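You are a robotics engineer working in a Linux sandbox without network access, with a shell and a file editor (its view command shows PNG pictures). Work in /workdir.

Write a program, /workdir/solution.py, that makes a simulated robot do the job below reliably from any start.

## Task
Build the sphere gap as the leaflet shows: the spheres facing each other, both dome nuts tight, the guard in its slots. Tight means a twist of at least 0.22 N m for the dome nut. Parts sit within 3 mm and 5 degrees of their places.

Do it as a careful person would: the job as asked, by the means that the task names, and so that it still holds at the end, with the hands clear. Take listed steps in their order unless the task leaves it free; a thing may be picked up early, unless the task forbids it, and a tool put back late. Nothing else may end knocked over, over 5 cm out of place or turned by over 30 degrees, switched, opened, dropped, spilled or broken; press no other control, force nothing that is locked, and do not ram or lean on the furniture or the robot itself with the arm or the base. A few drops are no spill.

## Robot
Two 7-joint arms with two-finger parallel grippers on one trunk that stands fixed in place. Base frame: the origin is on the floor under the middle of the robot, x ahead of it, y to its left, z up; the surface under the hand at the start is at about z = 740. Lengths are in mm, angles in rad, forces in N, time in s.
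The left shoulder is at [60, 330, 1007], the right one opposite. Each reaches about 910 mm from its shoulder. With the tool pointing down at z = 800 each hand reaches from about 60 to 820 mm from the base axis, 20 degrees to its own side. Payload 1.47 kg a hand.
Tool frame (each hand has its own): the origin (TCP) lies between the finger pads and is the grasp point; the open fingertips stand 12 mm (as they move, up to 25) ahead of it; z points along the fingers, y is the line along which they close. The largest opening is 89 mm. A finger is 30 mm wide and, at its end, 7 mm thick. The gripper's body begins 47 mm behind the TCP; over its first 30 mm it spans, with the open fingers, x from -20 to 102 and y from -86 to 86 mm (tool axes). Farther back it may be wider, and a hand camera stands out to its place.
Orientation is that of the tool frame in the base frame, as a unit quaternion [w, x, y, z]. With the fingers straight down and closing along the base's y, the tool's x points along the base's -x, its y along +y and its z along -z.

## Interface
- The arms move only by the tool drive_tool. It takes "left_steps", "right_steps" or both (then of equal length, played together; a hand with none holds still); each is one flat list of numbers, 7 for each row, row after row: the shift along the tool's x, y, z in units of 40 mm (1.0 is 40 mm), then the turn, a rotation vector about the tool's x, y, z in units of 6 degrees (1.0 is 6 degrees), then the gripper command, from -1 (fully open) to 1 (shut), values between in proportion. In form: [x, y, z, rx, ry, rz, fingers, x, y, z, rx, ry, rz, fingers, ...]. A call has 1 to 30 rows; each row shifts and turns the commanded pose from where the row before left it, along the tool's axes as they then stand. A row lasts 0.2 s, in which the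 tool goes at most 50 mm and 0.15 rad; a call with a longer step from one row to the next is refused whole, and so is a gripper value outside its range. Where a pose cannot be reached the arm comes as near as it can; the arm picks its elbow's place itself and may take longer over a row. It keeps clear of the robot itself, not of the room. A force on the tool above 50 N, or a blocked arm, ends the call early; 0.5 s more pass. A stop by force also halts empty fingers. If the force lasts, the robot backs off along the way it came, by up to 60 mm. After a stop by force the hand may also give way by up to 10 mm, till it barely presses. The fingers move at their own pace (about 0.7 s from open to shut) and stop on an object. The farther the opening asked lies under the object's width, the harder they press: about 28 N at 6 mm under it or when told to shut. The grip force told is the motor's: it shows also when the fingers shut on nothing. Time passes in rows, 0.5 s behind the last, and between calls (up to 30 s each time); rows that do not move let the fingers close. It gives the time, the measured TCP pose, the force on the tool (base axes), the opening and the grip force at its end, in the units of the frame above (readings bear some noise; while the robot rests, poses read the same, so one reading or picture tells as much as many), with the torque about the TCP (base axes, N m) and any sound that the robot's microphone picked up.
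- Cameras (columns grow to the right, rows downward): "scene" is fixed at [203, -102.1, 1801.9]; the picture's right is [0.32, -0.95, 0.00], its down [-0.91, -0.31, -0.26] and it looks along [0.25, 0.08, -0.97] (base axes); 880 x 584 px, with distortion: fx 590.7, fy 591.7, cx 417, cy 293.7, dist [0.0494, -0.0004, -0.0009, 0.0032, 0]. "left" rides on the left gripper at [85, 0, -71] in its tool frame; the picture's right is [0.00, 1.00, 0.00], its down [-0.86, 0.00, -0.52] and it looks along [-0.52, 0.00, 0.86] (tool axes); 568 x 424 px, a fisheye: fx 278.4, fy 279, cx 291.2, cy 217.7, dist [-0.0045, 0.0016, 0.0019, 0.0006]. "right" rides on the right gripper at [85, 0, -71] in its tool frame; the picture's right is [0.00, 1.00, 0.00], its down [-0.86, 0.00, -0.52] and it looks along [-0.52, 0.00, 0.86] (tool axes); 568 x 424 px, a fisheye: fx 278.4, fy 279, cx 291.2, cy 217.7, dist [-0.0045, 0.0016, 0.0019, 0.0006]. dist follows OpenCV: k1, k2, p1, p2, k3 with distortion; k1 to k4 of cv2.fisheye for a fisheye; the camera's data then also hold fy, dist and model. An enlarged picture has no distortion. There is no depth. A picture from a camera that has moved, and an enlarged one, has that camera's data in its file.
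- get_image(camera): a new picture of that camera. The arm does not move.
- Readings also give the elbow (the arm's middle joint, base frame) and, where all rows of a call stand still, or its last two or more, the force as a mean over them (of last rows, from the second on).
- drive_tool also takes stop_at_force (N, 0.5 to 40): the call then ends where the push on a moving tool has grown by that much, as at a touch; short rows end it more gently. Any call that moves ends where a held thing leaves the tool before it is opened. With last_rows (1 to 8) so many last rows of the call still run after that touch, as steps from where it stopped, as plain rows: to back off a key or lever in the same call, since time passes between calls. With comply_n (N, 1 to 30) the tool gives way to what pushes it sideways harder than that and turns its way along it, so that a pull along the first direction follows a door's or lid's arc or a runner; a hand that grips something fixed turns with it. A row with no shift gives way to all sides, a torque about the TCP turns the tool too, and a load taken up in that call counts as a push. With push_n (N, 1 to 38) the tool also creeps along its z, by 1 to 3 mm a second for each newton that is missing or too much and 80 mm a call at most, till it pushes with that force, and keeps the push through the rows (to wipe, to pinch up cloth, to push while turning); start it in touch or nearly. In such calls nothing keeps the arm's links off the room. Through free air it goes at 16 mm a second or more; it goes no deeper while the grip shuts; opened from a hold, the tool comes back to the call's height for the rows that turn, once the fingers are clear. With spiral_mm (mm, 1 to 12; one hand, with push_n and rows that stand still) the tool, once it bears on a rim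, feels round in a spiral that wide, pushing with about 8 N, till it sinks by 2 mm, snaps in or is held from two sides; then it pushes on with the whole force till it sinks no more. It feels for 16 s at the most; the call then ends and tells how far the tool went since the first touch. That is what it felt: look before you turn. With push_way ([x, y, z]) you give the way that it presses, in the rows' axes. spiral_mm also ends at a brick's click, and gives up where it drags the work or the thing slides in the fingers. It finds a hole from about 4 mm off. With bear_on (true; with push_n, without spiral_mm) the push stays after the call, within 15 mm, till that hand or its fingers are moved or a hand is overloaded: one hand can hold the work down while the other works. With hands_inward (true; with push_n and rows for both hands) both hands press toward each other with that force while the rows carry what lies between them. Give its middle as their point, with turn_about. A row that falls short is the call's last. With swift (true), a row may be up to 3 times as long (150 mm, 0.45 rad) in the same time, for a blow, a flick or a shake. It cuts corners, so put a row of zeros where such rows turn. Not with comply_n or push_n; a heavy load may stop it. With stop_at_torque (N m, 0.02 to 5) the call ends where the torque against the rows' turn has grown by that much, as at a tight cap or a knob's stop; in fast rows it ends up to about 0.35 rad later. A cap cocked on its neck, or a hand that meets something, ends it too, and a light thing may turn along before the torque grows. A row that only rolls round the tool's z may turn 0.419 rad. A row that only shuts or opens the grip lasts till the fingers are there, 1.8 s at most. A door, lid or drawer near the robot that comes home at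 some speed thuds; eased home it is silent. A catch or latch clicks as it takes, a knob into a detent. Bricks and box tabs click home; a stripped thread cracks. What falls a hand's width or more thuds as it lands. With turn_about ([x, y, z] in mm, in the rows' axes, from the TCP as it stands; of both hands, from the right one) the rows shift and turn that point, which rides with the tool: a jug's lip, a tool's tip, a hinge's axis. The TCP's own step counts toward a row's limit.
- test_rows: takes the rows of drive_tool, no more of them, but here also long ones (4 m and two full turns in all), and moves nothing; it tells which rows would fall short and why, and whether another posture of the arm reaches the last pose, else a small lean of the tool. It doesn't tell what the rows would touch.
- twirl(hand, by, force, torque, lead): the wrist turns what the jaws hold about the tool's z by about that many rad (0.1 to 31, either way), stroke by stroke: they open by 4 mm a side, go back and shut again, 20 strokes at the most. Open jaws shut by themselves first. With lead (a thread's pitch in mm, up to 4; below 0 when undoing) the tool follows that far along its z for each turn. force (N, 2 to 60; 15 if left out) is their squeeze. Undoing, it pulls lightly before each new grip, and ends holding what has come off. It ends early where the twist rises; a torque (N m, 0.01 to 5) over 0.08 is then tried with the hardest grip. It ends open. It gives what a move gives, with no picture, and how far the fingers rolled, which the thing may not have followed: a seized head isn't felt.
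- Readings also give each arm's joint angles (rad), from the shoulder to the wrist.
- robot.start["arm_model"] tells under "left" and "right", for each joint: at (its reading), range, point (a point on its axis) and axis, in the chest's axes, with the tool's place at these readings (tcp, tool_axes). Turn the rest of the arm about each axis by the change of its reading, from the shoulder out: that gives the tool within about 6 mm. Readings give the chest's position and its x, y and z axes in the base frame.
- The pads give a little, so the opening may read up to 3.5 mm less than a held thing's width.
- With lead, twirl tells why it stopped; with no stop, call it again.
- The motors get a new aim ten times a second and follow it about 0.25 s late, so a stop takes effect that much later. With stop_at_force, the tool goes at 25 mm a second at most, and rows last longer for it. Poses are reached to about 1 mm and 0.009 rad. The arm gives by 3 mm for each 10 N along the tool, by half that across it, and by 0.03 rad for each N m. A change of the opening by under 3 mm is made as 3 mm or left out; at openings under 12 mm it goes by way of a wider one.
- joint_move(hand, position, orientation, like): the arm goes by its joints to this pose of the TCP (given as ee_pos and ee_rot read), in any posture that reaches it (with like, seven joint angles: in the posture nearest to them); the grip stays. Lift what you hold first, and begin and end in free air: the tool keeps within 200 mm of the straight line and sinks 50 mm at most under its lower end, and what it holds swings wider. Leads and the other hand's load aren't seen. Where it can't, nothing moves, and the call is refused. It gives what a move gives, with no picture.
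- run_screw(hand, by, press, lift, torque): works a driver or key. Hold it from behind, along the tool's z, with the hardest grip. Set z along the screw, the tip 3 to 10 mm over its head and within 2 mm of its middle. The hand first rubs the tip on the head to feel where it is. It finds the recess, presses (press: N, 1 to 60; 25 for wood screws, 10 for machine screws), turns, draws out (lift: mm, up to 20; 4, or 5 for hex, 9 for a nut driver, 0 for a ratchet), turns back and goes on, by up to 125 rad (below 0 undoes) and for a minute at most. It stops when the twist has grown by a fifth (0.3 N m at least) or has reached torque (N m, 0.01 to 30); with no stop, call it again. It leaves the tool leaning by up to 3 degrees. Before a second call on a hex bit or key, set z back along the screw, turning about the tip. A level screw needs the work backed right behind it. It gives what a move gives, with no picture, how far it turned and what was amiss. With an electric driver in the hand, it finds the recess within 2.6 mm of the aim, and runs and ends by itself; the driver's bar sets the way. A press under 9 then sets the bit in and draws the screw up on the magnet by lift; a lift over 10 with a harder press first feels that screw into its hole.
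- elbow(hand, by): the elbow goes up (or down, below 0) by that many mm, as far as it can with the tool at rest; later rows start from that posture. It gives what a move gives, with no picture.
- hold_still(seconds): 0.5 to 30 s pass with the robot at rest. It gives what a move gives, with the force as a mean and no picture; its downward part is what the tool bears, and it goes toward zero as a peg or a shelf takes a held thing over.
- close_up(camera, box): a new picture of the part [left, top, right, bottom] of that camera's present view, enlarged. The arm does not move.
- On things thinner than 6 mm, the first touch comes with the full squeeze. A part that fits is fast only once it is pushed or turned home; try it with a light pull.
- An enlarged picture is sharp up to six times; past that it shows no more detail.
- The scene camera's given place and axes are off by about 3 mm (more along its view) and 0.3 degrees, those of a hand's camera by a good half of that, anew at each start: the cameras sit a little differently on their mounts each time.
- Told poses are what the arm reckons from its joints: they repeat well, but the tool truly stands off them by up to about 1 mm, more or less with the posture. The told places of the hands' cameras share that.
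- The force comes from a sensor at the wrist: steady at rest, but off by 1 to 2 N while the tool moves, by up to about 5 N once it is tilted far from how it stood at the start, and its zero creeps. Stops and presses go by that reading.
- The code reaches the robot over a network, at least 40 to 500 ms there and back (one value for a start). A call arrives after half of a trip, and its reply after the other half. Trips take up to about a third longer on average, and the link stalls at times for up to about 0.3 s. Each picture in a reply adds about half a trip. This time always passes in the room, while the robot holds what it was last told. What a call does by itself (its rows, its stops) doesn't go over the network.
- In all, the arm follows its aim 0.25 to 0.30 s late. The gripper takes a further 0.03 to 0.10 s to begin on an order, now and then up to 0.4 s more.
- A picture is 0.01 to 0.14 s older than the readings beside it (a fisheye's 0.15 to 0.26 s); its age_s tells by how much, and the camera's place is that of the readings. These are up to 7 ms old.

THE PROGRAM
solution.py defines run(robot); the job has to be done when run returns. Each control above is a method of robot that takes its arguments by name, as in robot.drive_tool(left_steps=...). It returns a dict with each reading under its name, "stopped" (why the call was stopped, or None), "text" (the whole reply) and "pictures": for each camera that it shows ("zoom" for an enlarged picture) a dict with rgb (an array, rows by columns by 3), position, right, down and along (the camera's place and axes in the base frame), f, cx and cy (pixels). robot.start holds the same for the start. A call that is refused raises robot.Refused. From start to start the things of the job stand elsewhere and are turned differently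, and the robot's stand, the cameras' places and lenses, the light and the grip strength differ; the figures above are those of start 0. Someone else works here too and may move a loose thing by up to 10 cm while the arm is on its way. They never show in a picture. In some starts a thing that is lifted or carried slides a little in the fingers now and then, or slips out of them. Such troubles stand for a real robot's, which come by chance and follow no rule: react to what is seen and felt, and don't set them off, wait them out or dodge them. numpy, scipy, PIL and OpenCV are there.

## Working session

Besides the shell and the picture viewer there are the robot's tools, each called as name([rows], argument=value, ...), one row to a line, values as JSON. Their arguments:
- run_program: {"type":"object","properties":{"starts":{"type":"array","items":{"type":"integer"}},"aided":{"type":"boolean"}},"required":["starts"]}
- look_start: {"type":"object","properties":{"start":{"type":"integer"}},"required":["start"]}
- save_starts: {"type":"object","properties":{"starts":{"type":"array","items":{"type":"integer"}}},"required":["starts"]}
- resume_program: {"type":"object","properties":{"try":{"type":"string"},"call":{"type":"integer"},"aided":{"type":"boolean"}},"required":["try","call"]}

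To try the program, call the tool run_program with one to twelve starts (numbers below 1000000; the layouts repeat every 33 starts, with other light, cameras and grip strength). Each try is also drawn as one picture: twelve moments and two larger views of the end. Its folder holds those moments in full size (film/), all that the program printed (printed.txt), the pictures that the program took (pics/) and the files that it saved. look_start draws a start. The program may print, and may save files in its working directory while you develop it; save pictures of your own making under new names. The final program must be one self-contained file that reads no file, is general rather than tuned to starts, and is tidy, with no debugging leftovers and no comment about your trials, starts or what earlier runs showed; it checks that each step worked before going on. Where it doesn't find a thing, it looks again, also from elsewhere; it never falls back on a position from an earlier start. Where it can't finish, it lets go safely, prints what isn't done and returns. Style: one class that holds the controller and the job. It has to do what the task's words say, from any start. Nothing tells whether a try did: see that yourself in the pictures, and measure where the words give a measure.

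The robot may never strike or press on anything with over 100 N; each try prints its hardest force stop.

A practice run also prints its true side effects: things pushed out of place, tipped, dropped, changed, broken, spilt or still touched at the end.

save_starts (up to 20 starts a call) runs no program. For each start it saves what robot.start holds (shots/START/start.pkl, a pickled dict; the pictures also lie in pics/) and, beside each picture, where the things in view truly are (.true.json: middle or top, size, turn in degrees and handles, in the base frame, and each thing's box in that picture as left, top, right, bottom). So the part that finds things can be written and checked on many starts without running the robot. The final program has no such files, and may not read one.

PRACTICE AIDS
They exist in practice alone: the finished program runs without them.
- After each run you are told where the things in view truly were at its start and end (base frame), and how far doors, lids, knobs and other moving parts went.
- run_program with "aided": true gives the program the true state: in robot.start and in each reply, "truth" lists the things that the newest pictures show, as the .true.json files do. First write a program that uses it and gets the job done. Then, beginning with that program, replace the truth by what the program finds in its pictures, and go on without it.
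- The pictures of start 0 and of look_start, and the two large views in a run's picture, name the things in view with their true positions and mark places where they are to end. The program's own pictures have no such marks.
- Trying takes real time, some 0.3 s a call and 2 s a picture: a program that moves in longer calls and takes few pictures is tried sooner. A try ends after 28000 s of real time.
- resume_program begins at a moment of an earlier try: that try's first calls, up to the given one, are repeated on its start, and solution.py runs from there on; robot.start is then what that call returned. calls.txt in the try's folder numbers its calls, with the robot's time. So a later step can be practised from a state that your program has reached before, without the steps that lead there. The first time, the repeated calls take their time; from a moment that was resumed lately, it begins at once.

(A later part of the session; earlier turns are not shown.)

View /workdir/pics/a.png

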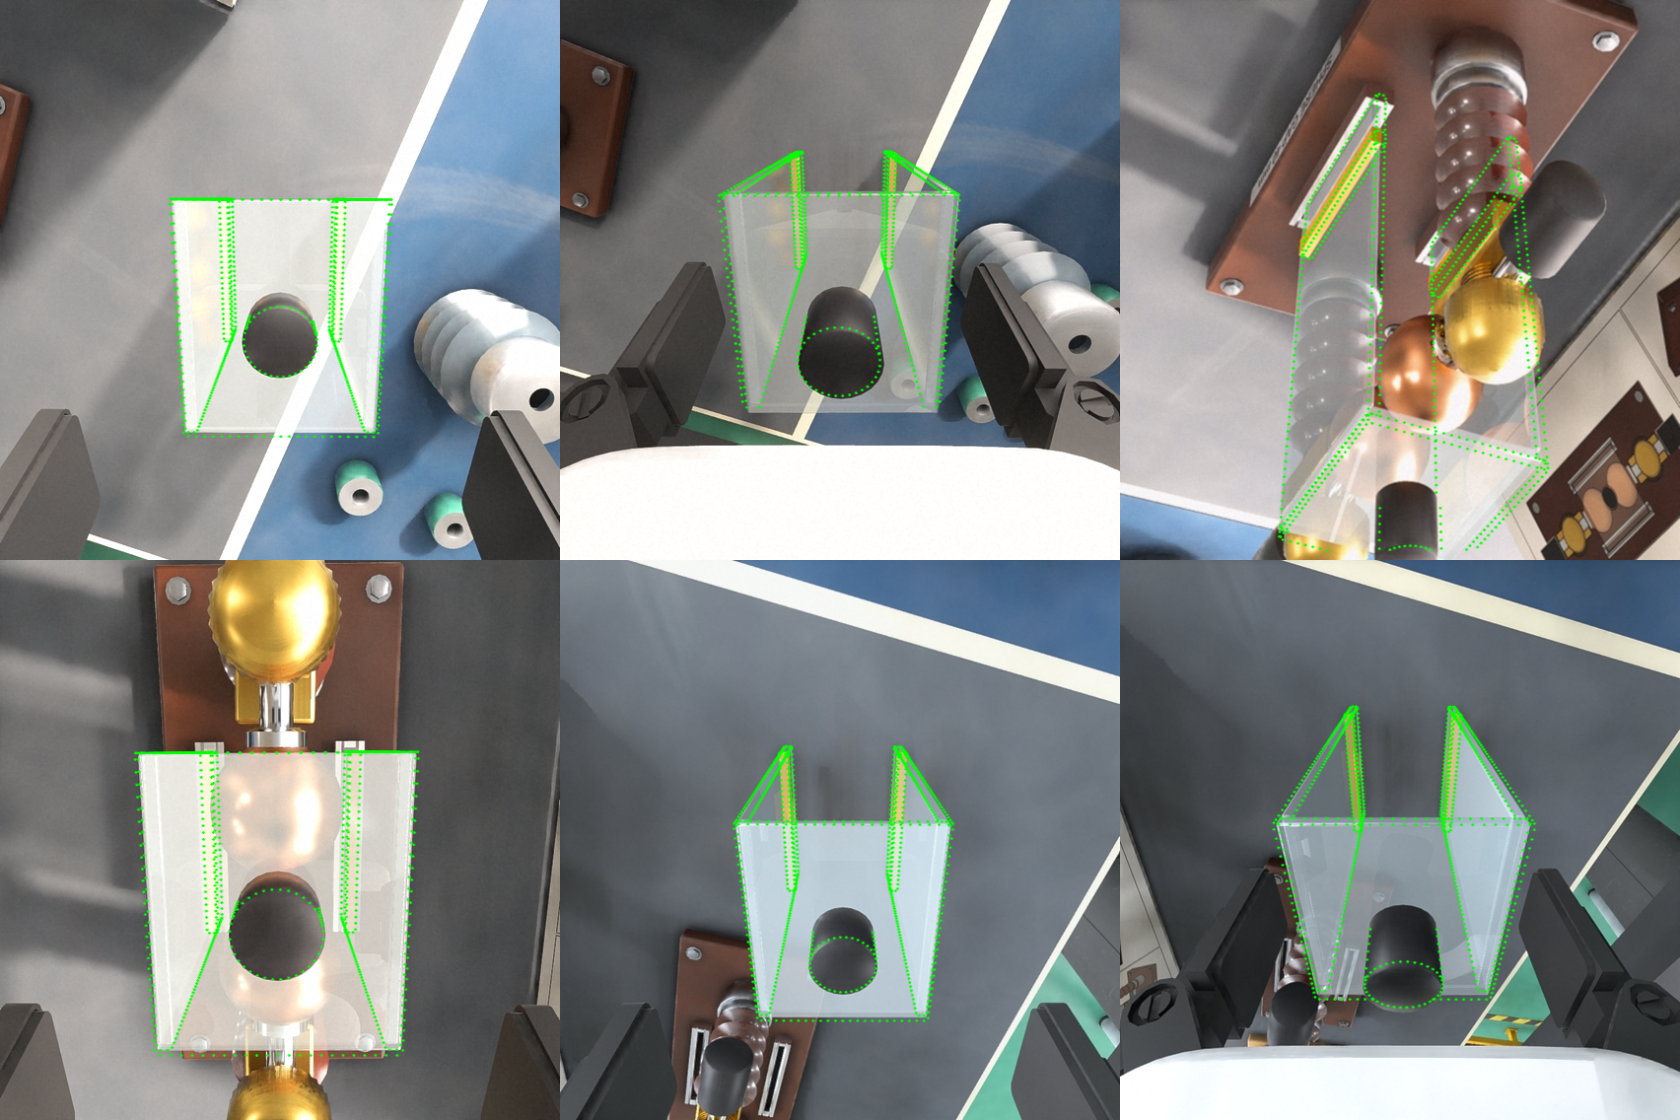

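```bash
cd /workdir; ls; ls dev; wc -l dev/*.py solution.py; cat dev/a_geom.py dev/b_model.py
```

```text
dev
lst.py
pics
runs
shots
solution.py
start0
a_geom.py
b_model.py
build.py
c_see.py
cache
col.npy
col.py
d_find.py
dims.py
dimstate.pkl
e1.py
e2.py
e3.py
e_plan.py
f_job.py
hooks.py
init.pkl
lib.py
meas.py
mont.py
o0.txt
o1.txt
ov.py
par.sh
ref.pkl
t1.py
t10.py
t11.py
t12.py
t13.py
t14.py
t2.py
t3.py
t4.py
t5.py
t6.py
t7.py
t8.py
t9.py
vs.py
x1.py
x2.py
x3.py
x4.py
x5.py
x6.py
x7.py
xarm.py
xb.sh
xc.py
xlib.py
   117 dev/a_geom.py
   222 dev/b_model.py
     8 dev/build.py
   176 dev/c_see.py
    37 dev/col.py
   176 dev/d_find.py
    58 dev/dims.py
    16 dev/e1.py
    31 dev/e2.py
    65 dev/e3.py
   352 dev/e_plan.py
   545 dev/f_job.py
    96 dev/hooks.py
    90 dev/lib.py
    50 dev/meas.py
    17 dev/mont.py
    14 dev/ov.py
    13 dev/t1.py
    32 dev/t10.py
    32 dev/t11.py
    11 dev/t12.py
     8 dev/t13.py
    32 dev/t14.py
    22 dev/t2.py
     8 dev/t3.py
    10 dev/t4.py
    34 dev/t5.py
    14 dev/t6.py
     4 dev/t7.py
    12 dev/t8.py
    13 dev/t9.py
    11 dev/vs.py
    33 dev/x1.py
     8 dev/x2.py
    29 dev/x3.py
    19 dev/x4.py
     6 dev/x5.py
    13 dev/x6.py
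    17 dev/x7.py
     1 dev/xarm.py
    75 dev/xc.py
    54 dev/xlib.py
  1687 solution.py
  4268 total
"""Builds the sphere gap: two posts, two electrodes, two dome nuts and the guard."""
from contextlib import suppress
from functools import lru_cache, partial
from itertools import product
from types import SimpleNamespace as Record

import cv2
import numpy as np
from scipy.spatial import cKDTree
from scipy.spatial.transform import Rotation

TABLE = 740.0
HANDS = {"left": 1, "right": -1}
FULL_OPENING = 89.0
UP = np.array([0.0, 0.0, 1.0])
DOWNWARD = np.diag([-1.0, 1.0, -1.0, 1.0])
CAMERA_PLACE = np.array([85.0, 0.0, -71.0])


# ---------------------------------------------------------------- poses

def pose(place=(0, 0, 0), turn=(0, 0, 0)):
    """A 4 x 4 pose from a place and a rotation vector."""
    result = np.eye(4)
    result[:3, :3] = cv2.Rodrigues(np.array(turn, float))[0]
    result[:3, 3] = place
    return result


def poses(places, turns):
    """Many poses at once."""
    places, turns = np.broadcast_arrays(np.array(places, float), np.array(turns, float))
    result = np.tile(np.eye(4), (len(places), 1, 1))
    result[:, :3, :3] = Rotation.from_rotvec(turns.copy()).as_matrix()
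    result[:, :3, 3] = places
    return result


def spin(axis, degrees):
    return pose(turn=np.eye(3)["xyz".index(axis)] * np.radians(degrees))


def raised(frame, height):
    return pose(UP * height) @ frame


def inverse(frame):
    return np.linalg.inv(frame)


def carry(frame, points):
    """Points of a frame (or of many frames) in its parent's axes."""
    return points @ np.swapaxes(frame[..., :3, :3], -1, -2) + frame[..., None, :3, 3]


def length(vectors):
    return np.linalg.norm(vectors, axis=-1)


def unit(vectors):
    return vectors / np.maximum(length(vectors), 1e-9)[..., None]


def turn_of(frame):
    return Rotation.from_matrix(frame[:3, :3]).as_rotvec()


def wrapped(angle):
    return (angle + np.pi) % (2 * np.pi) - np.pi


def lean_and_yaw(tool):
    """Splits a tool's orientation into a turn about the vertical and a lean after it."""
    axis = np.cross(-UP, tool[:3, 2])
    lean = unit(axis) * np.arctan2(length(axis), -tool[2, 2])
    level = pose(turn=-lean) @ tool @ DOWNWARD
    return lean, np.arctan2(level[1, 0], level[0, 0])


def between(start, end, shares, laps=0):
    """Tool poses on the straight way from start to end, with whole extra laps of yaw."""
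    (lean0, yaw0), (lean1, yaw1) = lean_and_yaw(start), lean_and_yaw(end)
    shares = np.asarray(shares, float)[:, None]
    yaws = yaw0 + shares * (wrapped(yaw1 - yaw0) + 2 * np.pi * laps)
    places = start[:3, 3] + shares * (end[:3, 3] - start[:3, 3])
    return poses(places, lean0 + shares * (lean1 - lean0)) @ poses((0, 0, 0), yaws * UP) @ DOWNWARD


# ---------------------------------------------------------------- the arm

def arm_state(arm, joints):
    """The tool's pose in the chest's axes and each joint's point and axis."""
    frame, points, axes = np.eye(4), [], []
    for point, axis, angle in zip(arm.points, arm.axes, joints - arm.zero):
        points.append(frame[:3, :3] @ point + frame[:3, 3])
        axes.append(frame[:3, :3] @ axis)
        step = pose(turn=axis * angle)
        step[:3, 3] = point - step[:3, :3] @ point
        frame = frame @ step
    return frame @ arm.tool, np.array(points), np.array(axes)


def follow(arm, joints, path):
    """The joint angles along a path of tool poses, and the least room left to a joint's end."""
    room = np.inf
    for target in inverse(arm.chest) @ path:
        for _ in range(8):
            tool, points, axes = arm_state(arm, joints)
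            miss = np.r_[(target[:3, 3] - tool[:3, 3]) / 300, turn_of(target @ inverse(tool))]
            if length(miss) < 0.01:
                break
            gain = np.c_[np.cross(axes, tool[:3, 3] - points) / 300, axes].T
            joints = joints + gain.T @ np.linalg.solve(gain @ gain.T + 0.003 * np.eye(6), miss)
        else:
            return joints, -np.inf
        room = min(room, (joints - arm.range[:, 0]).min(), (arm.range[:, 1] - joints).min())
    return joints, room


# ---------------------------------------------------------------- shapes

SIDES = unit(np.array([side for side in np.mgrid[-2:3, -2:3, -2:3].reshape(3, -1).T
                       if np.abs(side).max() == 2], np.float32))


def block(paint, x, y, z, role="solid"):
    """A box between the given limits. Roles: solid, clear (see-through), mark (only its rim
    shows) and bulk (takes room, shows no edge)."""
    limits = np.array([(-side, side) if np.isscalar(side) else side for side in (x, y, z)], float)
    return Record(paint=paint, role=role, middle=limits.mean(1), half=np.ptp(limits, axis=1) / 2,
                  round=np.zeros(3, bool))


def drum(paint, radius, z, x=0.0, y=0.0, role="solid"):
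    piece = block(paint, (x - radius, x + radius), (y - radius, y + radius), z, role)
    piece.round[:2] = True
    return piece


def ball(paint, radius, z):
    piece = drum(paint, radius, z)
    piece.round[:] = True
    return piece


def packed(pieces):
    return Record(**{key: np.array([getattr(piece, key) for piece in pieces]).reshape(-1, 3)
                     for key in ("middle", "half", "round")})


def distance(solids, points):
    """How far points lie outside a set of solids."""
    nearest = np.full(len(points), np.inf, np.float32)
    points = np.ascontiguousarray(points.T, np.float32)
    for middle, half, curved in zip(np.float32(solids.middle), np.float32(solids.half), solids.round):
        offsets = np.abs(points - middle[:, None])
        beyond = offsets - half[:, None]
        if curved[0]:
            beyond[curved] = -1e3
            beyond[0] = (np.sqrt(((offsets / half[:, None])[curved] ** 2).sum(0)) - 1) * half[0]
        nearest = np.minimum(nearest, np.sqrt((np.maximum(beyond, 0) ** 2).sum(0)) + np.minimum(beyond.max(0), 0))
    return nearest


def hidden(solids, points, eye, grow=-0.4):
    """Which points the solids hide from the eye."""
    half = np.maximum(solids.half + grow, 0.05)
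    start = (points[:, None] - solids.middle) / half
    way = (eye - points)[:, None] / half + 1e-9
    ends = np.stack([(-1 - start) / way, (1 - start) / way])
    near, far = ends.min(0).max(-1), ends.max(0).min(-1)
    a = (way * way * solids.round).sum(-1) + 1e-12
    b = (start * way * solids.round).sum(-1) / a
    root = b * b - ((start * start * solids.round).sum(-1) - 1) / a
    span = np.sqrt(np.maximum(root, 0))
    return ((np.maximum(near, np.maximum(-b - span, 0)) < np.minimum(far, np.minimum(span - b, 1)))
            & (root > 0)).any(1)


def subdivided(line, scale, spacing):
    steps = np.ceil(length(np.diff(line, axis=0) * scale) / spacing).astype(int)
    return np.concatenate([np.linspace(a, b, n, endpoint=False)
                           for a, b, n in zip(line, line[1:], steps)] + [line[-1:]])


def facets(piece, spacing):
    """A piece's surface as small facets (place, normal, area) and the edges between them
    (place, direction, the normals at both sides, length)."""
    if piece.round[0]:
        angles = np.linspace(0, 2 * np.pi, 4 * int(4 + piece.half[0] / 2) + 1)
        ring = np.c_[np.cos(angles), np.sin(angles)]
    else:
        corners = np.array([(1, 1), (-1, 1), (-1, -1), (1, -1), (1, 1)], float)
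        ring = subdivided(corners, piece.half[:2], spacing)
    if piece.round[2]:
        angles = np.linspace(0.01, np.pi - 0.01, 29)
        side = np.c_[np.sin(angles), -np.cos(angles)]
    else:
        corners = np.array([(0.01, -1), (1, -1), (1, 1), (0.01, 1)])
        side = subdivided(corners, (piece.half[:2].max(), piece.half[2]), spacing)
    grid = np.dstack([side[:, None, :1] * ring, np.tile(side[:, 1:], len(ring))])
    grid = grid * piece.half + piece.middle
    normals = np.cross(grid[:-1, 1:] - grid[1:, :-1], grid[1:, 1:] - grid[:-1, :-1])
    middles = (grid[:-1, :-1] + grid[1:, 1:] + grid[:-1, 1:] + grid[1:, :-1]) / 4
    faces = np.dstack([middles, unit(normals), length(normals) / 2]).reshape(-1, 7)
    normals = unit(normals)
    edges = np.concatenate([
        np.dstack([(a + b) / 2, unit(b - a), one, other, length(b - a)]).reshape(-1, 13)
        for a, b, one, other in (
            (grid[1:-1, :-1], grid[1:-1, 1:], normals[:-1], normals[1:]),
            (grid[:-1, :-1], grid[1:, :-1], np.roll(normals, 1, axis=1), normals))])
    return faces, edges[(edges[:, 6:9] * edges[:, 9:12]).sum(1) < 0.9999]


def seen_edges(model, eye):
    """The edges of a thing that face an eye in its frame, with the directions across them."""
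    rays = unit(eye - model.edges)
    facing = np.einsum("nsk,nk->ns", model.sides, rays) > 0
    rim = facing[:, 0] != facing[:, 1]
    index = np.flatnonzero(rim | (model.sharp & facing[:, 0]))
    index = index[~hidden(model.opaque, model.edges[index] + UP * 2.5 * model.through[index, None], eye)]
    outward, rays, sharp = model.sides[index].sum(1), rays[index], model.sharp[index]
    across = np.cross(np.where(sharp[:, None], model.along[index], np.cross(outward, rays)), rays)
    return Record(places=model.edges[index], rim=rim[index], index=index,
                  weights=model.weights[index] * np.where(sharp, length(across), 0.8),
                  across=unit(across) * np.where((across * outward).sum(1) < 0, -1, 1)[:, None])


def probes(model, faces, edges, spacing):
    """Places where each paint should show and, just outside the outline, where it should not,
    with the weight that each has from each side; and a sample of the edges seen from each side."""
    chance, paints = np.random.default_rng(0), np.unique(faces[:, 7])
    inner, outer = (np.concatenate([
        chance.choice(rows[rows[:, column] == paint], count // len(paints))
        for paint in paints]) for rows, column, count in ((faces, 7, 300), (edges, 13, 180)))
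    halo = outer[:, :3] + 2 * spacing * unit(outer[:, 6:9] + outer[:, 9:12])
    weights, rims = [], []
    for side in SIDES:
        seen = ~hidden(model.opaque, inner[:, :3] + 0.5 * inner[:, 3:6], 1e4 * side)
        clear = ~hidden(model.solids, halo - 1e3 * side, 1e4 * side, spacing / 2)
        weights.append(np.r_[seen * np.maximum(inner[:, 3:6] @ side, 0), -0.4 * clear])
        line = seen_edges(model, 1e4 * side)
        of_paint = edges[line.index, 13].astype(int)
        running = np.cumsum(line.weights / np.bincount(of_paint, line.weights)[of_paint] ** 0.7)
        chosen = np.searchsorted(running, running[-1] * np.arange(0.5, 80) / 80)
        rims.append(np.r_[line.places[chosen], (line.places + line.across)[chosen]])
    return Record(places=np.r_[inner[:, :3], halo].astype(np.float32), weights=np.float32(weights),
                  paints=np.r_[inner[:, 7], outer[:, 13]].astype(int), rims=np.float32(rims))


def shape(pieces, spacing=2.5):
    """A rigid thing: its solids, samples of its surface, its edges and probes of its looks."""
    solids = packed([piece for piece in pieces if piece.role != "mark"])
    opaque = packed([piece for piece in pieces if piece.role in ("solid", "bulk")])
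    faces, edges = [], []
    for number, piece in enumerate(pieces):
        skin, rims = facets(piece, spacing)
        paint = list(PAINTS).index(piece.paint)
        if piece.role == "mark":
            rims = rims[rims[:, 2] > piece.middle[2] + piece.half[2] - 1e-6]
            rims[:, 6:12] = np.r_[UP, UP]
        else:
            skin = skin[distance(solids, skin[:, :3] + 0.3 * skin[:, 3:6]) > 0]
            faces.append(np.c_[skin, np.full((len(skin), 2), (paint, number))])
            rims = rims[distance(solids, rims[:, :3] + 0.2 * (rims[:, 6:9] + rims[:, 9:12])) > 0.05]
        if piece.role != "bulk":
            edges.append(np.c_[rims, np.full((len(rims), 2), (paint, piece.role == "mark"))])
    faces, edges = np.concatenate(faces), np.concatenate(edges)
    cells = np.round(np.c_[faces[:, :3] / (1.4 * spacing), 0.6 * faces[:, 3:6]])
    faces = faces[np.unique(cells, axis=0, return_index=True)[1]]
    sharp = ((edges[:, 6:9] * edges[:, 9:12]).sum(1) < 0.5) | (edges[:, 14] > 0)
    low, high = faces[:, :3].min(0), faces[:, :3].max(0)
    model = Record(solids=solids, opaque=opaque, middle=(low + high) / 2, half=(high - low) / 2,
                   skin=faces[:, :3], paints=faces[:, 7].astype(int), parts=faces[:, 8].astype(int),
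                   edges=edges[:, :3], along=edges[:, 3:6], sides=edges[:, 6:12].reshape(-1, 2, 3),
                   weights=edges[:, 12], sharp=sharp, through=edges[:, 14] > 0)
    model.probes = probes(model, faces, edges, spacing)
    cloud = np.r_[model.edges[sharp], model.skin]
    model.cloud = cloud[np.unique(np.round(cloud / (1.7 * spacing)), axis=0, return_index=True)[1]]
    return model


# ---------------------------------------------------------------- the kit, in mm

# Beside the table's grey: lightness and its spread, the two tints, their spread along and across.
PAINTS = {
    "table": (0.0, 0.25, 0.0, 0.0, 0.025, 0.025),
    "brass": (0.0, 0.5, 0.33, 0.8, 0.3, 0.06),
    "yellow": (0.4, 0.25, 0.19, 0.33, 0.2, 0.04),
    "copper": (0.1, 0.45, 0.56, 0.41, 0.17, 0.04),
    "wood": (0.1, 0.3, 0.41, 0.47, 0.09, 0.025),
    "plate": (-0.35, 0.25, 0.45, 0.18, 0.13, 0.025),
    "glaze": (-0.2, 0.4, 0.3, 0.08, 0.16, 0.03),
    "steel": (0.35, 0.45, 0.06, 0.04, 0.05, 0.025),
    "black": (-0.55, 0.3, 0.06, 0.03, 0.04, 0.025),
    "paper": (0.35, 0.35, 0.1, 0.11, 0.03, 0.02),
    "glass": (0.45, 0.22, -0.04, 0.015, 0.05, 0.03),
}
SOCKET_X, SOCKET_TOP, SLOT_Y, SLOT_TOP = 75.0, 33.2, 32.0, 23.0

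SHAPES = {
    "base": shape(
        [block("plate", 120, 54, (0, 14))]
        + [piece for side in (1, -1) for piece in (
            drum("steel", 20, (14, SOCKET_TOP), side * SOCKET_X),
            block("black", side * SOCKET_X + np.array([-8.25, 8.25]), 8.25, (20, SOCKET_TOP), "mark"),
            block("steel", 45, side * SLOT_Y + np.array([-6.8, 6.8]), (14, SLOT_TOP)),
            drum("steel", 5.5, (14, 15.3), side * 109.5, 44),
            drum("steel", 5.5, (14, 15.3), side * 109.5, -44))]),
    "post": shape(
        [block("steel", 8, 8, (0, 18)), drum("steel", 18, (18, 27)),
         drum("glaze", 13, (27, 92.6), role="bulk"), block("brass", 26, 12, (92.6, 104.3)),
         drum("brass", 10, (104.3, 124), role="bulk")]
        + [drum("glaze", 18.8, (29.2 + 13 * shed, 30.4 + 13 * shed)) for shed in range(5)], 2),
    "electrode": shape(
        [drum("black", 11.8, (-60.8, -29)), drum("steel", 4.8, (-29, 27)),
         drum("steel", 7, (27, 32)), ball("copper", 19.85, (30.1, 69.8))], 2),
    "nut": shape([drum("brass", 16.7, (0.4, 13)), ball("brass", 16, (3.6, 23.8)),
                  drum("glaze", 10, (0, 1))], 2),
    "guard": shape(
        [block("glass", 40, 34, (144.5, 148), "clear"), drum("black", 11, (148, 167.7))]
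        + [piece for side in (1, -1) for piece in (
            block("glass", 40, side * SLOT_Y + np.array([-2, 2]), (0, 144.5), "clear"),
            block("yellow", 40.2, side * SLOT_Y + np.array([-2.2, 2.2]), (20.4, 28)))], 3),
    "holder": shape(
        [block("wood", 55, 105, (0, 10))]
        + [piece for x in (32, -32) for piece in (
            drum("wood", 21, (10, 32), x, 70), drum("black", 11.5, (20, 32), x, 70, "mark"))]
        + [piece for y in (-74.5, -4.5) for piece in (
            block("wood", 26, (y - 12.5, y + 12.5), (10, 32)),
            block("wood", 12.5, (y - 12.5, y - 6.5), (32, 40)),
            block("wood", 12.5, (y + 6.5, y + 12.5), (32, 40)))], 3),
    "leaflet": shape([block("paper", 210, (0, 3), (0, 304))], 6),
    "next bench": shape([block("table", (-640, -372), (-300, 220), (0, 110))], 12),
    "open fingers": shape(
        [piece for side in (1, -1) for piece in (
            block("black", 14.6, side * 48.5 + np.array([-4.0, 4.0]), (-25, 11.1)),
            block("black", 15, side * 48.5 + np.array([-4.5, 4.5]), (-26, -16), "bulk"))], 1.5),
}
```

```bash
cd /workdir; cat dev/c_see.py dev/d_find.py
```

```text
# ---------------------------------------------------------------- pictures

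def pixels(view, points):
    """Where points of the base frame show in a view."""
    camera = view.camera.astype(points.dtype)
    x, y, z = np.moveaxis((points - camera[:3, 3]) @ camera[:3, :3], -1, 0)
    if view.lens is None:
        scale = 1 / np.maximum(z, 1.0)
    else:
        radius = np.sqrt(x * x + y * y + 1e-6)
        angle, bend = np.arctan2(radius, z), 0.0
        for term in view.lens[::-1]:
            bend = (bend + term) * angle * angle
        scale = angle * (1 + bend) / radius
    return np.stack([x * scale * view.focus[0] + view.centre[0], y * scale * view.focus[1] + view.centre[1]], -1)


def sampled(image, places):
    """The image's values at pixel places; zero outside it."""
    flat = places.reshape(-1, 2).astype(np.float32)
    rows = np.pad(flat, ((0, 512 - len(flat) % 512), (0, 0))).reshape(-1, 512, 2)
    values = cv2.remap(image, rows, None, cv2.INTER_LINEAR)
    return values.reshape(-1, *image.shape[2:])[:len(flat)].reshape(places.shape[:-1] + image.shape[2:])


def in_sight(view, points, others=()):
    """Which points lie in the picture, hidden neither by the hand nor by other things."""
    eye = view.camera[:3, 3]
    free = sampled(view.valid, pixels(view, points)) > 0.99
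    for solids, frame, grow in [(view.hand, view.tool, 1.5)] + [
            (item.shape.opaque, item.frame, 0.0) for item in [*others, *view.screens]]:
        back = inverse(frame)
        free[free] = ~hidden(solids, carry(back, points[free]), carry(back, eye[None]), grow)
    return free


def outline(model, frame, view, others=()):
    """The edges of a thing that a view shows. For the hand's own parts, others is None."""
    line = seen_edges(model, carry(inverse(frame), view.camera[None, :3, 3]))
    places = carry(frame, line.places)
    keep = line.rim if others is None else in_sight(view, places, others)
    return Record(places=places[keep], across=line.across[keep] @ frame[:3, :3].T, weights=line.weights[keep])


def edge_marks(model, frame, view, others, reach):
    """Looks across each edge of a thing for the steps in the picture, up to reach mm away."""
    line = outline(model, frame, view, others)
    middle = pixels(view, line.places)
    step = pixels(view, line.places + line.across) - middle
    line.grain = 1 / np.maximum(length(step), 1e-3)
    if not len(middle):
        return None
    count = int(np.clip(reach / np.median(line.grain), 3, 45)) + 2
    offsets = np.arange(-count, count + 1.0)
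    step = unit(step)
    places = middle[:, None] + offsets[:, None] * step[:, None]
    beside = step[:, None, ::-1] * (-1.5, 1.5)
    tones = sum(sampled(view.tones, places + k * beside) for k in (-1, 0, 1)) / 3
    slope = length(tones[:, 2:] - tones[:, :-2])
    slope *= sampled(view.valid, places[:, 1:-1]) > 0.99
    low, peak, high = slope[:, :-2], slope[:, 1:-1], slope[:, 2:]
    crest = (peak > low) & (peak >= high)
    shift = np.clip((high - low) / (2 * (2 * peak - low - high) + 1e-9), -0.5, 0.5)
    line.offsets = (offsets[2:-2] + shift) * line.grain[:, None]
    line.strength = crest * peak ** 2 / (peak ** 2 + view.faint ** 2)
    return line


def pulled(line, moved, width):
    """Where the nearby steps draw each edge, and how firmly."""
    gaps = line.offsets - moved[:, None]
    width = np.hypot(width, 0.7 * line.grain)[:, None]
    pull = line.strength ** 2 * np.exp(-0.5 * (gaps / width) ** 2)
    total = pull.sum(1)
    return (pull * gaps).sum(1) / (total + 1e-9), total / (total + 0.25)


def levers(line, frame):
    """How far each edge moves across itself for a small shift and turn of a frame."""
    arms = (line.places - frame[:3, 3]) @ frame[:3, :3]
    across = line.across @ frame[:3, :3]
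    return np.c_[across, np.cross(arms, across)]


def fitted(model, frame, views, others=(), reach=6.0, slack=(10, 10, 10, 0.2, 0.2, 0.2), pivot=None):
    """Moves a thing till its edges lie on the pictures' steps. The slack says how far it may
    shift and turn along the axes of the pivot. Gives the pose and the share of edges met."""
    pivot = frame if pivot is None else pivot
    held, stiff = inverse(pivot) @ frame, np.diag(1 / np.array(slack, float) ** 2)
    total, met = np.zeros(6), 0.0
    for span in (reach, reach / 2, min(reach / 3, 2.0)):
        now = pivot @ pose(total[:3], total[3:])
        lines = [line for line in (edge_marks(model, now @ held, view, others, span)
                                   for view in views) if line]
        if not lines:
            return frame, 0.0
        gains, change = [levers(line, now) for line in lines], np.zeros(6)
        for width in np.geomspace(span / 2, span / 6, 6):
            matrix, drive = stiff.copy(), -stiff @ (total + change)
            for line, gain in zip(lines, gains):
                gaps, line.firm = pulled(line, gain @ change, width)
                weights = line.firm * line.weights / (4 * (0.25 + line.grain ** 2))
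                matrix += gain.T @ (gain * weights[:, None])
                drive += gain.T @ (weights * gaps)
            change += np.linalg.solve(matrix, drive)
        total += change
        met = sum(line.firm @ line.weights for line in lines) / sum(line.weights.sum() for line in lines)
    return pivot @ pose(total[:3], total[3:]) @ held, met


def camera_mount(base, wide_views, base_views):
    """How a hand's camera sits off its told place, from its own fingers nearby and the base afar."""
    stiff = np.diag(1 / np.array([1.5, 1.5, 2, 0.002, 0.002, 0.002, 5, 5, 0.3, 5e-4, 5e-4, 0.03]) ** 2)
    total = np.zeros(12)
    for width in np.geomspace(2.5, 0.5, 8):
        mount, frame = pose(total[:3], total[3:6]), base @ pose(total[6:9], total[9:])
        matrix, drive = stiff.copy(), -stiff @ total
        for views, kind, trust in ((wide_views, "open fingers", 0.3), (base_views, "base", 0.05)):
            for view in views:
                view.camera, fixed = view.told @ mount, kind == "base"
                line = edge_marks(SHAPES[kind], frame if fixed else view.tool, view,
                                  () if fixed else None, 3.5 * width)
                if line:
                    gaps, firm = pulled(line, np.zeros(len(line.places)), width)
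                    weights = trust * firm * line.weights / (4 * (0.25 + line.grain ** 2))
                    gain = np.c_[-levers(line, view.camera), fixed * levers(line, frame)]
                    matrix += gain.T @ (gain * weights[:, None])
                    drive += gain.T @ (weights * gaps)
        total += np.linalg.solve(matrix, drive)
    return pose(total[:3], total[3:6]), base @ pose(total[6:9], total[9:])


# ---------------------------------------------------------------- the hand

def tip_lead(opening):
    """How far the fingertips stand ahead of the TCP."""
    return float(np.interp(opening, (0, 22, 34, 50, 70, 89), (25.1, 25.4, 24.8, 23, 19, 12.3)))


def hand_pieces(opening):
    """The gripper in its tool frame: the two pads first, the camera and its stalk last."""
    inner, tip = opening / 2, tip_lead(opening)
    knee_y = np.interp(opening, (0, 34, 89), (53, 69, 87))
    knee_z = np.interp(opening, (0, 34, 89), (-33, -42, -60))
    fingers = [block("black", x, sorted(side * np.array(y)), z) for x, y, z in (
        (16, (inner, inner + 7), (tip - 40, tip)),
        (8, (inner + 5, inner + 14.5), (tip - 45, tip - 8.5)),
        (14, (inner + 1, inner + 20), (-50, tip - 40)),
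        (10, (inner + 15, inner + 36), (-70, tip - 50)),
        (8, (45, knee_y), (-90, knee_z))) for side in (1, -1)]
    return fingers + [
        block("paper", (-19, 31), 53, (-85, -47)), block("paper", (-30, 37), 53, (-150, -85)),
        block("black", (-57, -30), 18, (-122, -81)), drum("paper", 40, (-300, -150)),
        block("black", (35, 80), 6, (-128, -88)), block("black", (74, 112), 15, (-101, -65))]


def make_view(picture, tool, opening):
    camera = pose(picture["position"])
    axes = np.array([picture[key] for key in ("right", "down", "along")], float).T
    camera[:3, :3] = Rotation.from_matrix(axes).as_matrix()
    rgb = np.asarray(picture["rgb"], np.float32)
    wide = picture.get("model") == "fisheye"
    logs = np.log(cv2.GaussianBlur(rgb, (0, 0), 0.7) + 12)
    tones = np.dstack([logs.mean(2), 1.5 * (logs[..., 0] - logs[..., 1]), 1.2 * (logs[..., 1] - logs[..., 2])])
    valid = np.zeros(rgb.shape[:2], np.float32)
    valid[2:-2, 2:-2] = 1
    centre = float(picture["cx"]), float(picture["cy"])
    if wide:
        valid *= length(np.dstack(np.mgrid[:len(valid), :valid.shape[1]][::-1]) - centre) < 280
    slopes = length(tones[2:] - tones[:-2])
    return Record(camera=camera, told=camera, tool=tool, hand=packed(hand_pieces(opening)[:-2]),
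                  focus=(float(picture["f"]), float(picture.get("fy", picture["f"]))), centre=centre,
                  lens=[float(term) for term in picture["dist"]] if wide else None, tones=tones, valid=valid,
                  screens=[], faint=0.04 + 2 * float(np.median(slopes)), rgb=picture["rgb"])


# ---------------------------------------------------------------- finding things by their paints

HAND = shape(hand_pieces(FULL_OPENING)[:-5], 6)


def grid(xs, ys, z=TABLE):
    return np.stack(np.meshgrid(xs, ys, [z]), -1).reshape(-1, 3).astype(float)


def table_tones(view, middle):
    """The tones that a view shows where the table should be."""
    ground = grid(middle[0] + np.arange(-180, 130, 8), middle[1] + np.arange(-280, 281, 8))
    return sampled(view.tones, pixels(view, ground[in_sight(view, ground)]))


def table_tint(views, middle):
    """The commonest tint on the table: the colour cast of the camera that took the views."""
    tints = np.concatenate([table_tones(view, middle)[:, 1:] for view in views])
    tint = np.median(tints, 0)
    for width in (0.2, 0.1, 0.05, 0.03, 0.02):
        tint = np.average(tints, 0, np.exp(-0.5 * (length(tints - tint) / width) ** 2) + 1e-12)
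    return tint


def covered(view, points, pieces):
    """The pixels within the outline of each group of points."""
    mask = np.zeros(view.valid.shape, np.uint8)
    places = np.clip(pixels(view, points), -3000, 3000).astype(np.int32)
    for piece in np.unique(pieces):
        cv2.fillConvexPoly(mask, cv2.convexHull(places[pieces == piece]), 1)
    return cv2.dilate(mask, np.ones((3, 3), np.uint8)) > 0


def read_paints(view, tint, middle):
    """Notes for each pixel of a view how likely it shows each paint."""
    tones = table_tones(view, middle)
    grey = tones[length(tones[:, 1:] - tint) < 0.04, 0]
    level = np.median(grey if len(grey) > 20 else view.tones[..., 0])
    light, red, yellow = np.moveaxis(view.tones - np.float32([level, *tint]), -1, 0)
    odds = []
    for mean, spread, a, b, along, across in PAINTS.values():
        cos, sin = (float(f(np.arctan2(b, a))) for f in (np.cos, np.sin))
        miss = (((light - mean) / spread) ** 2 + (((red - a) * cos + (yellow - b) * sin) / along) ** 2
                + (((yellow - b) * cos - (red - a) * sin) / across) ** 2)
        odds.append((1 + miss / 8) ** -5.5 / (spread * along * across) ** 0.7)
    odds = np.array(odds)
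    view.paints = np.float16(odds / (odds.sum(0) + 2))
    view.claimed = np.full(light.shape, 0.15, np.float32)
    view.open = view.valid * ~covered(view, carry(view.tool, HAND.skin), HAND.parts)
    across, down = (cv2.Sobel(view.tones, -1, *order) / 4 for order in ((1, 0), (0, 1)))
    steps = np.array([((across * np.cos(angle) + down * np.sin(angle)) ** 2).sum(-1)
                      for angle in np.arange(8) * np.pi / 8], np.float32)
    steps = steps / (steps + view.faint ** 2) * (steps / (steps.max(0) + 1e-9)) ** 3
    view.steps = np.float16([cv2.GaussianBlur(step, (0, 0), 0.8) for step in steps])


def claim(thing, views):
    """Marks the pixels that a thing explains, so that they speak for no other thing."""
    model = thing.shape
    points = carry(thing.frame, model.skin)
    for view in views:
        rim = np.zeros(view.open.size, np.uint8)
        rim[cells(view, pixels(view, outline(model, thing.frame, view).places))] = 1
        view.steps[:, cv2.dilate(rim.reshape(view.open.shape), np.ones((3, 3), np.uint8)) > 0] *= 0.3
        for paint in np.unique(model.paints):
            chosen = model.paints == paint
            mask = covered(view, points[chosen], model.parts[chosen])
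            if thing.kind == "leaflet" or thing.fixed and thing.kind in ("post", "electrode", "nut"):
                view.open[mask] *= 0.2
                view.claimed[mask] = np.maximum(view.claimed[mask], 0.6 * view.paints[1:, mask].max(0))
            else:
                view.claimed[mask] = np.maximum(view.claimed[mask], view.paints[paint][mask])


def cells(view, places):
    """The running numbers of the pixels at these places."""
    height, width = view.open.shape
    return (np.clip(places[..., 1] + 0.5, 0, height - 1).astype(np.int32) * width
            + np.clip(places[..., 0] + 0.5, 0, width - 1).astype(np.int32))


def likeness(model, frames, views, stride=1, edges=0.7):
    """How well the paints and the edges of a thing in each of many poses agree with the views."""
    probes, frames = model.probes, frames.astype(np.float32)
    points, paints = carry(frames, probes.places[::stride]), probes.paints[::stride]
    gain, weight = 0.0, 0.015 * len(paints) * len(views)
    met, count = 0.0, 5.0 * len(views)
    for view in views:
        rays = np.einsum("nk,nkj->nj", view.camera[:3, 3] - points.mean(1), frames[:, :3, :3])
        sides, at = (rays @ SIDES.T).argmax(1), cells(view, pixels(view, points))
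        share = probes.weights[sides, ::stride] * view.open.take(at)
        fresh = view.paints.take(paints * view.open.size + at) - view.claimed.take(at)
        gain += (share * np.maximum(fresh, np.where(share > 0, -0.15, 0))).sum(1)
        weight += np.maximum(share, 0).sum(1)
        if edges:
            inner, outer = np.split(pixels(view, carry(frames, probes.rims[sides])), 2, axis=1)
            ways = np.round(np.arctan2(*(outer - inner).T[::-1]).T * 8 / np.pi).astype(np.int32) % 8
            at = cells(view, inner)
            met += (view.open.take(at) * view.steps.take(ways * view.open.size + at)).sum(1)
            count += view.open.take(at).sum(1)
    return gain / weight + edges * met / count


def shaken(known, frames, steps):
    """Poses shifted and turned about the thing's plainest spot."""
    pivots = poses(carry(frames, np.array([known.spot]))[:, 0], (0, 0, 0))
    return pivots @ poses(steps[:, :3], steps[:, 3:]) @ inverse(pivots) @ frames


def climbed(known, model, frame, views, boldness=1.0):
    """The pose nearby with the best likeness; on the way the thing is tried turned all round."""
    chance, frames, tries = np.random.default_rng(0), frame[None], np.arange(72)
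    for scale in (0.8, None, 0.5, 0.3, None, 0.4, 0.2, 0.1):
        steps = (scale or 0.15) * boldness * chance.normal(size=(72, 6)) * known.spread
        if scale:
            parents = frames[tries % len(frames)]
        else:
            axis = UP if known.round else frames[0, :3, 2]
            parents = shaken(known, frames[:1], np.outer(tries * known.swing, np.r_[0, 0, 0, axis]))
        frames = np.r_[frames, shaken(known, parents, steps)]
        lowest = carry(frames, model.skin[::9])[..., 2].min(1)
        scores = likeness(model, frames, views, 2) - 0.03 * np.maximum(TABLE - 1 - lowest, 0)
        frames = frames[np.argsort(-scores)[:5]]
    return frames[0]


def candidates(kind, places, views, count):
    """The most promising poses of a kind of thing that rests at one of the places, best first."""
    model, known, chance, found = SHAPES[kind], KINDS[kind], np.random.default_rng(0), []
    for rest, yaws in known.rests:
        rest = pose(-carry(rest, model.middle[None])[0] * (1, 1, 0)) @ rest
        frames = poses(places, (0, 0, 0)) @ np.array([spin("z", yaw) @ rest for yaw in yaws])[:, None]
        scores = np.concatenate([likeness(model, row, views, 9, 0) for row in frames])
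        frames = frames.reshape(-1, 4, 4)[np.argsort(-scores)[:400]]
        frames = np.tile(frames, (4, 1, 1))
        frames = shaken(known, frames, 0.6 * chance.normal(size=(len(frames), 6)) * known.spread)
        scores, middles = likeness(model, frames, views, 4), carry(frames, model.middle[None])[:, 0]
        for _ in range(count):
            best = scores.argmax()
            found.append(climbed(known, model, frames[best], views))
            scores[length(middles - middles[best]) < 2.5 * known.step] -= 0.15
    return np.array(found)[np.argsort(-likeness(model, np.array(found), views))]


def habits(step, spread, rests, spot=0, swing=5, round=False):
    """How a kind of thing is looked for: the grid's step, the spread of trials, the ways it rests
    (tilt, roll, height, yaws) and the place of its plainest spot along its axis."""
    return Record(step=step, spread=np.array(spread), spot=(0, 0, spot), swing=np.radians(swing), round=round,
                  rests=[(raised(spin("y", tilt) @ spin("z", roll), height), range(*yaws))
                         for tilt, roll, height, yaws in rests])


KINDS = {
    "base": habits(16, (8, 8, 0, 0, 0, 0.1), [(0, 0, 0, (0, 180, 12))], swing=0),
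    "leaflet": habits(24, (12, 30, 0, 0, 0, 0.06), [(30, -90, 0, (-40, 41, 8))], swing=0),
    "holder": habits(24, (12, 12, 0, 0, 0, 0.12), [(0, 0, 0, (0, 360, 15))], swing=180),
    "guard": habits(14, (7, 7, 2, 0, 0, 0.15), [
        (0, 0, 0, (0, 180, 15)), (90, 90, 34, (0, 360, 20)), (90, 0, 40, (0, 360, 20))], spot=84),
    "post": habits(16, (7, 7, 7, 0.15, 0.15, 0.2), [
        (0, 0, 4, (0, 180, 45)), (90, 45, 22, (0, 360, 24)), (50, 45, 6, (0, 360, 30))], spot=104),
    "electrode": habits(16, (7, 7, 7, 0.12, 0.12, 0.15), [
        (86, 0, 18, (0, 360, 20)), (90, 0, 34, (0, 360, 20))], spot=50, round=True),
    "nut": habits(10, (5, 5, 4, 0, 0, 0), [
        (0, 0, 3, (1,)), (90, 0, 17, (0, 360, 60)), (180, 0, 24, (1,))], spot=10, round=True),
}


def painted(views, middle):
    for hand in HANDS:
        mine = [view for view in views if view.side == hand]
        tint = table_tint(mine, middle)
        for view in mine:
            read_paints(view, tint, middle)
    return views
```

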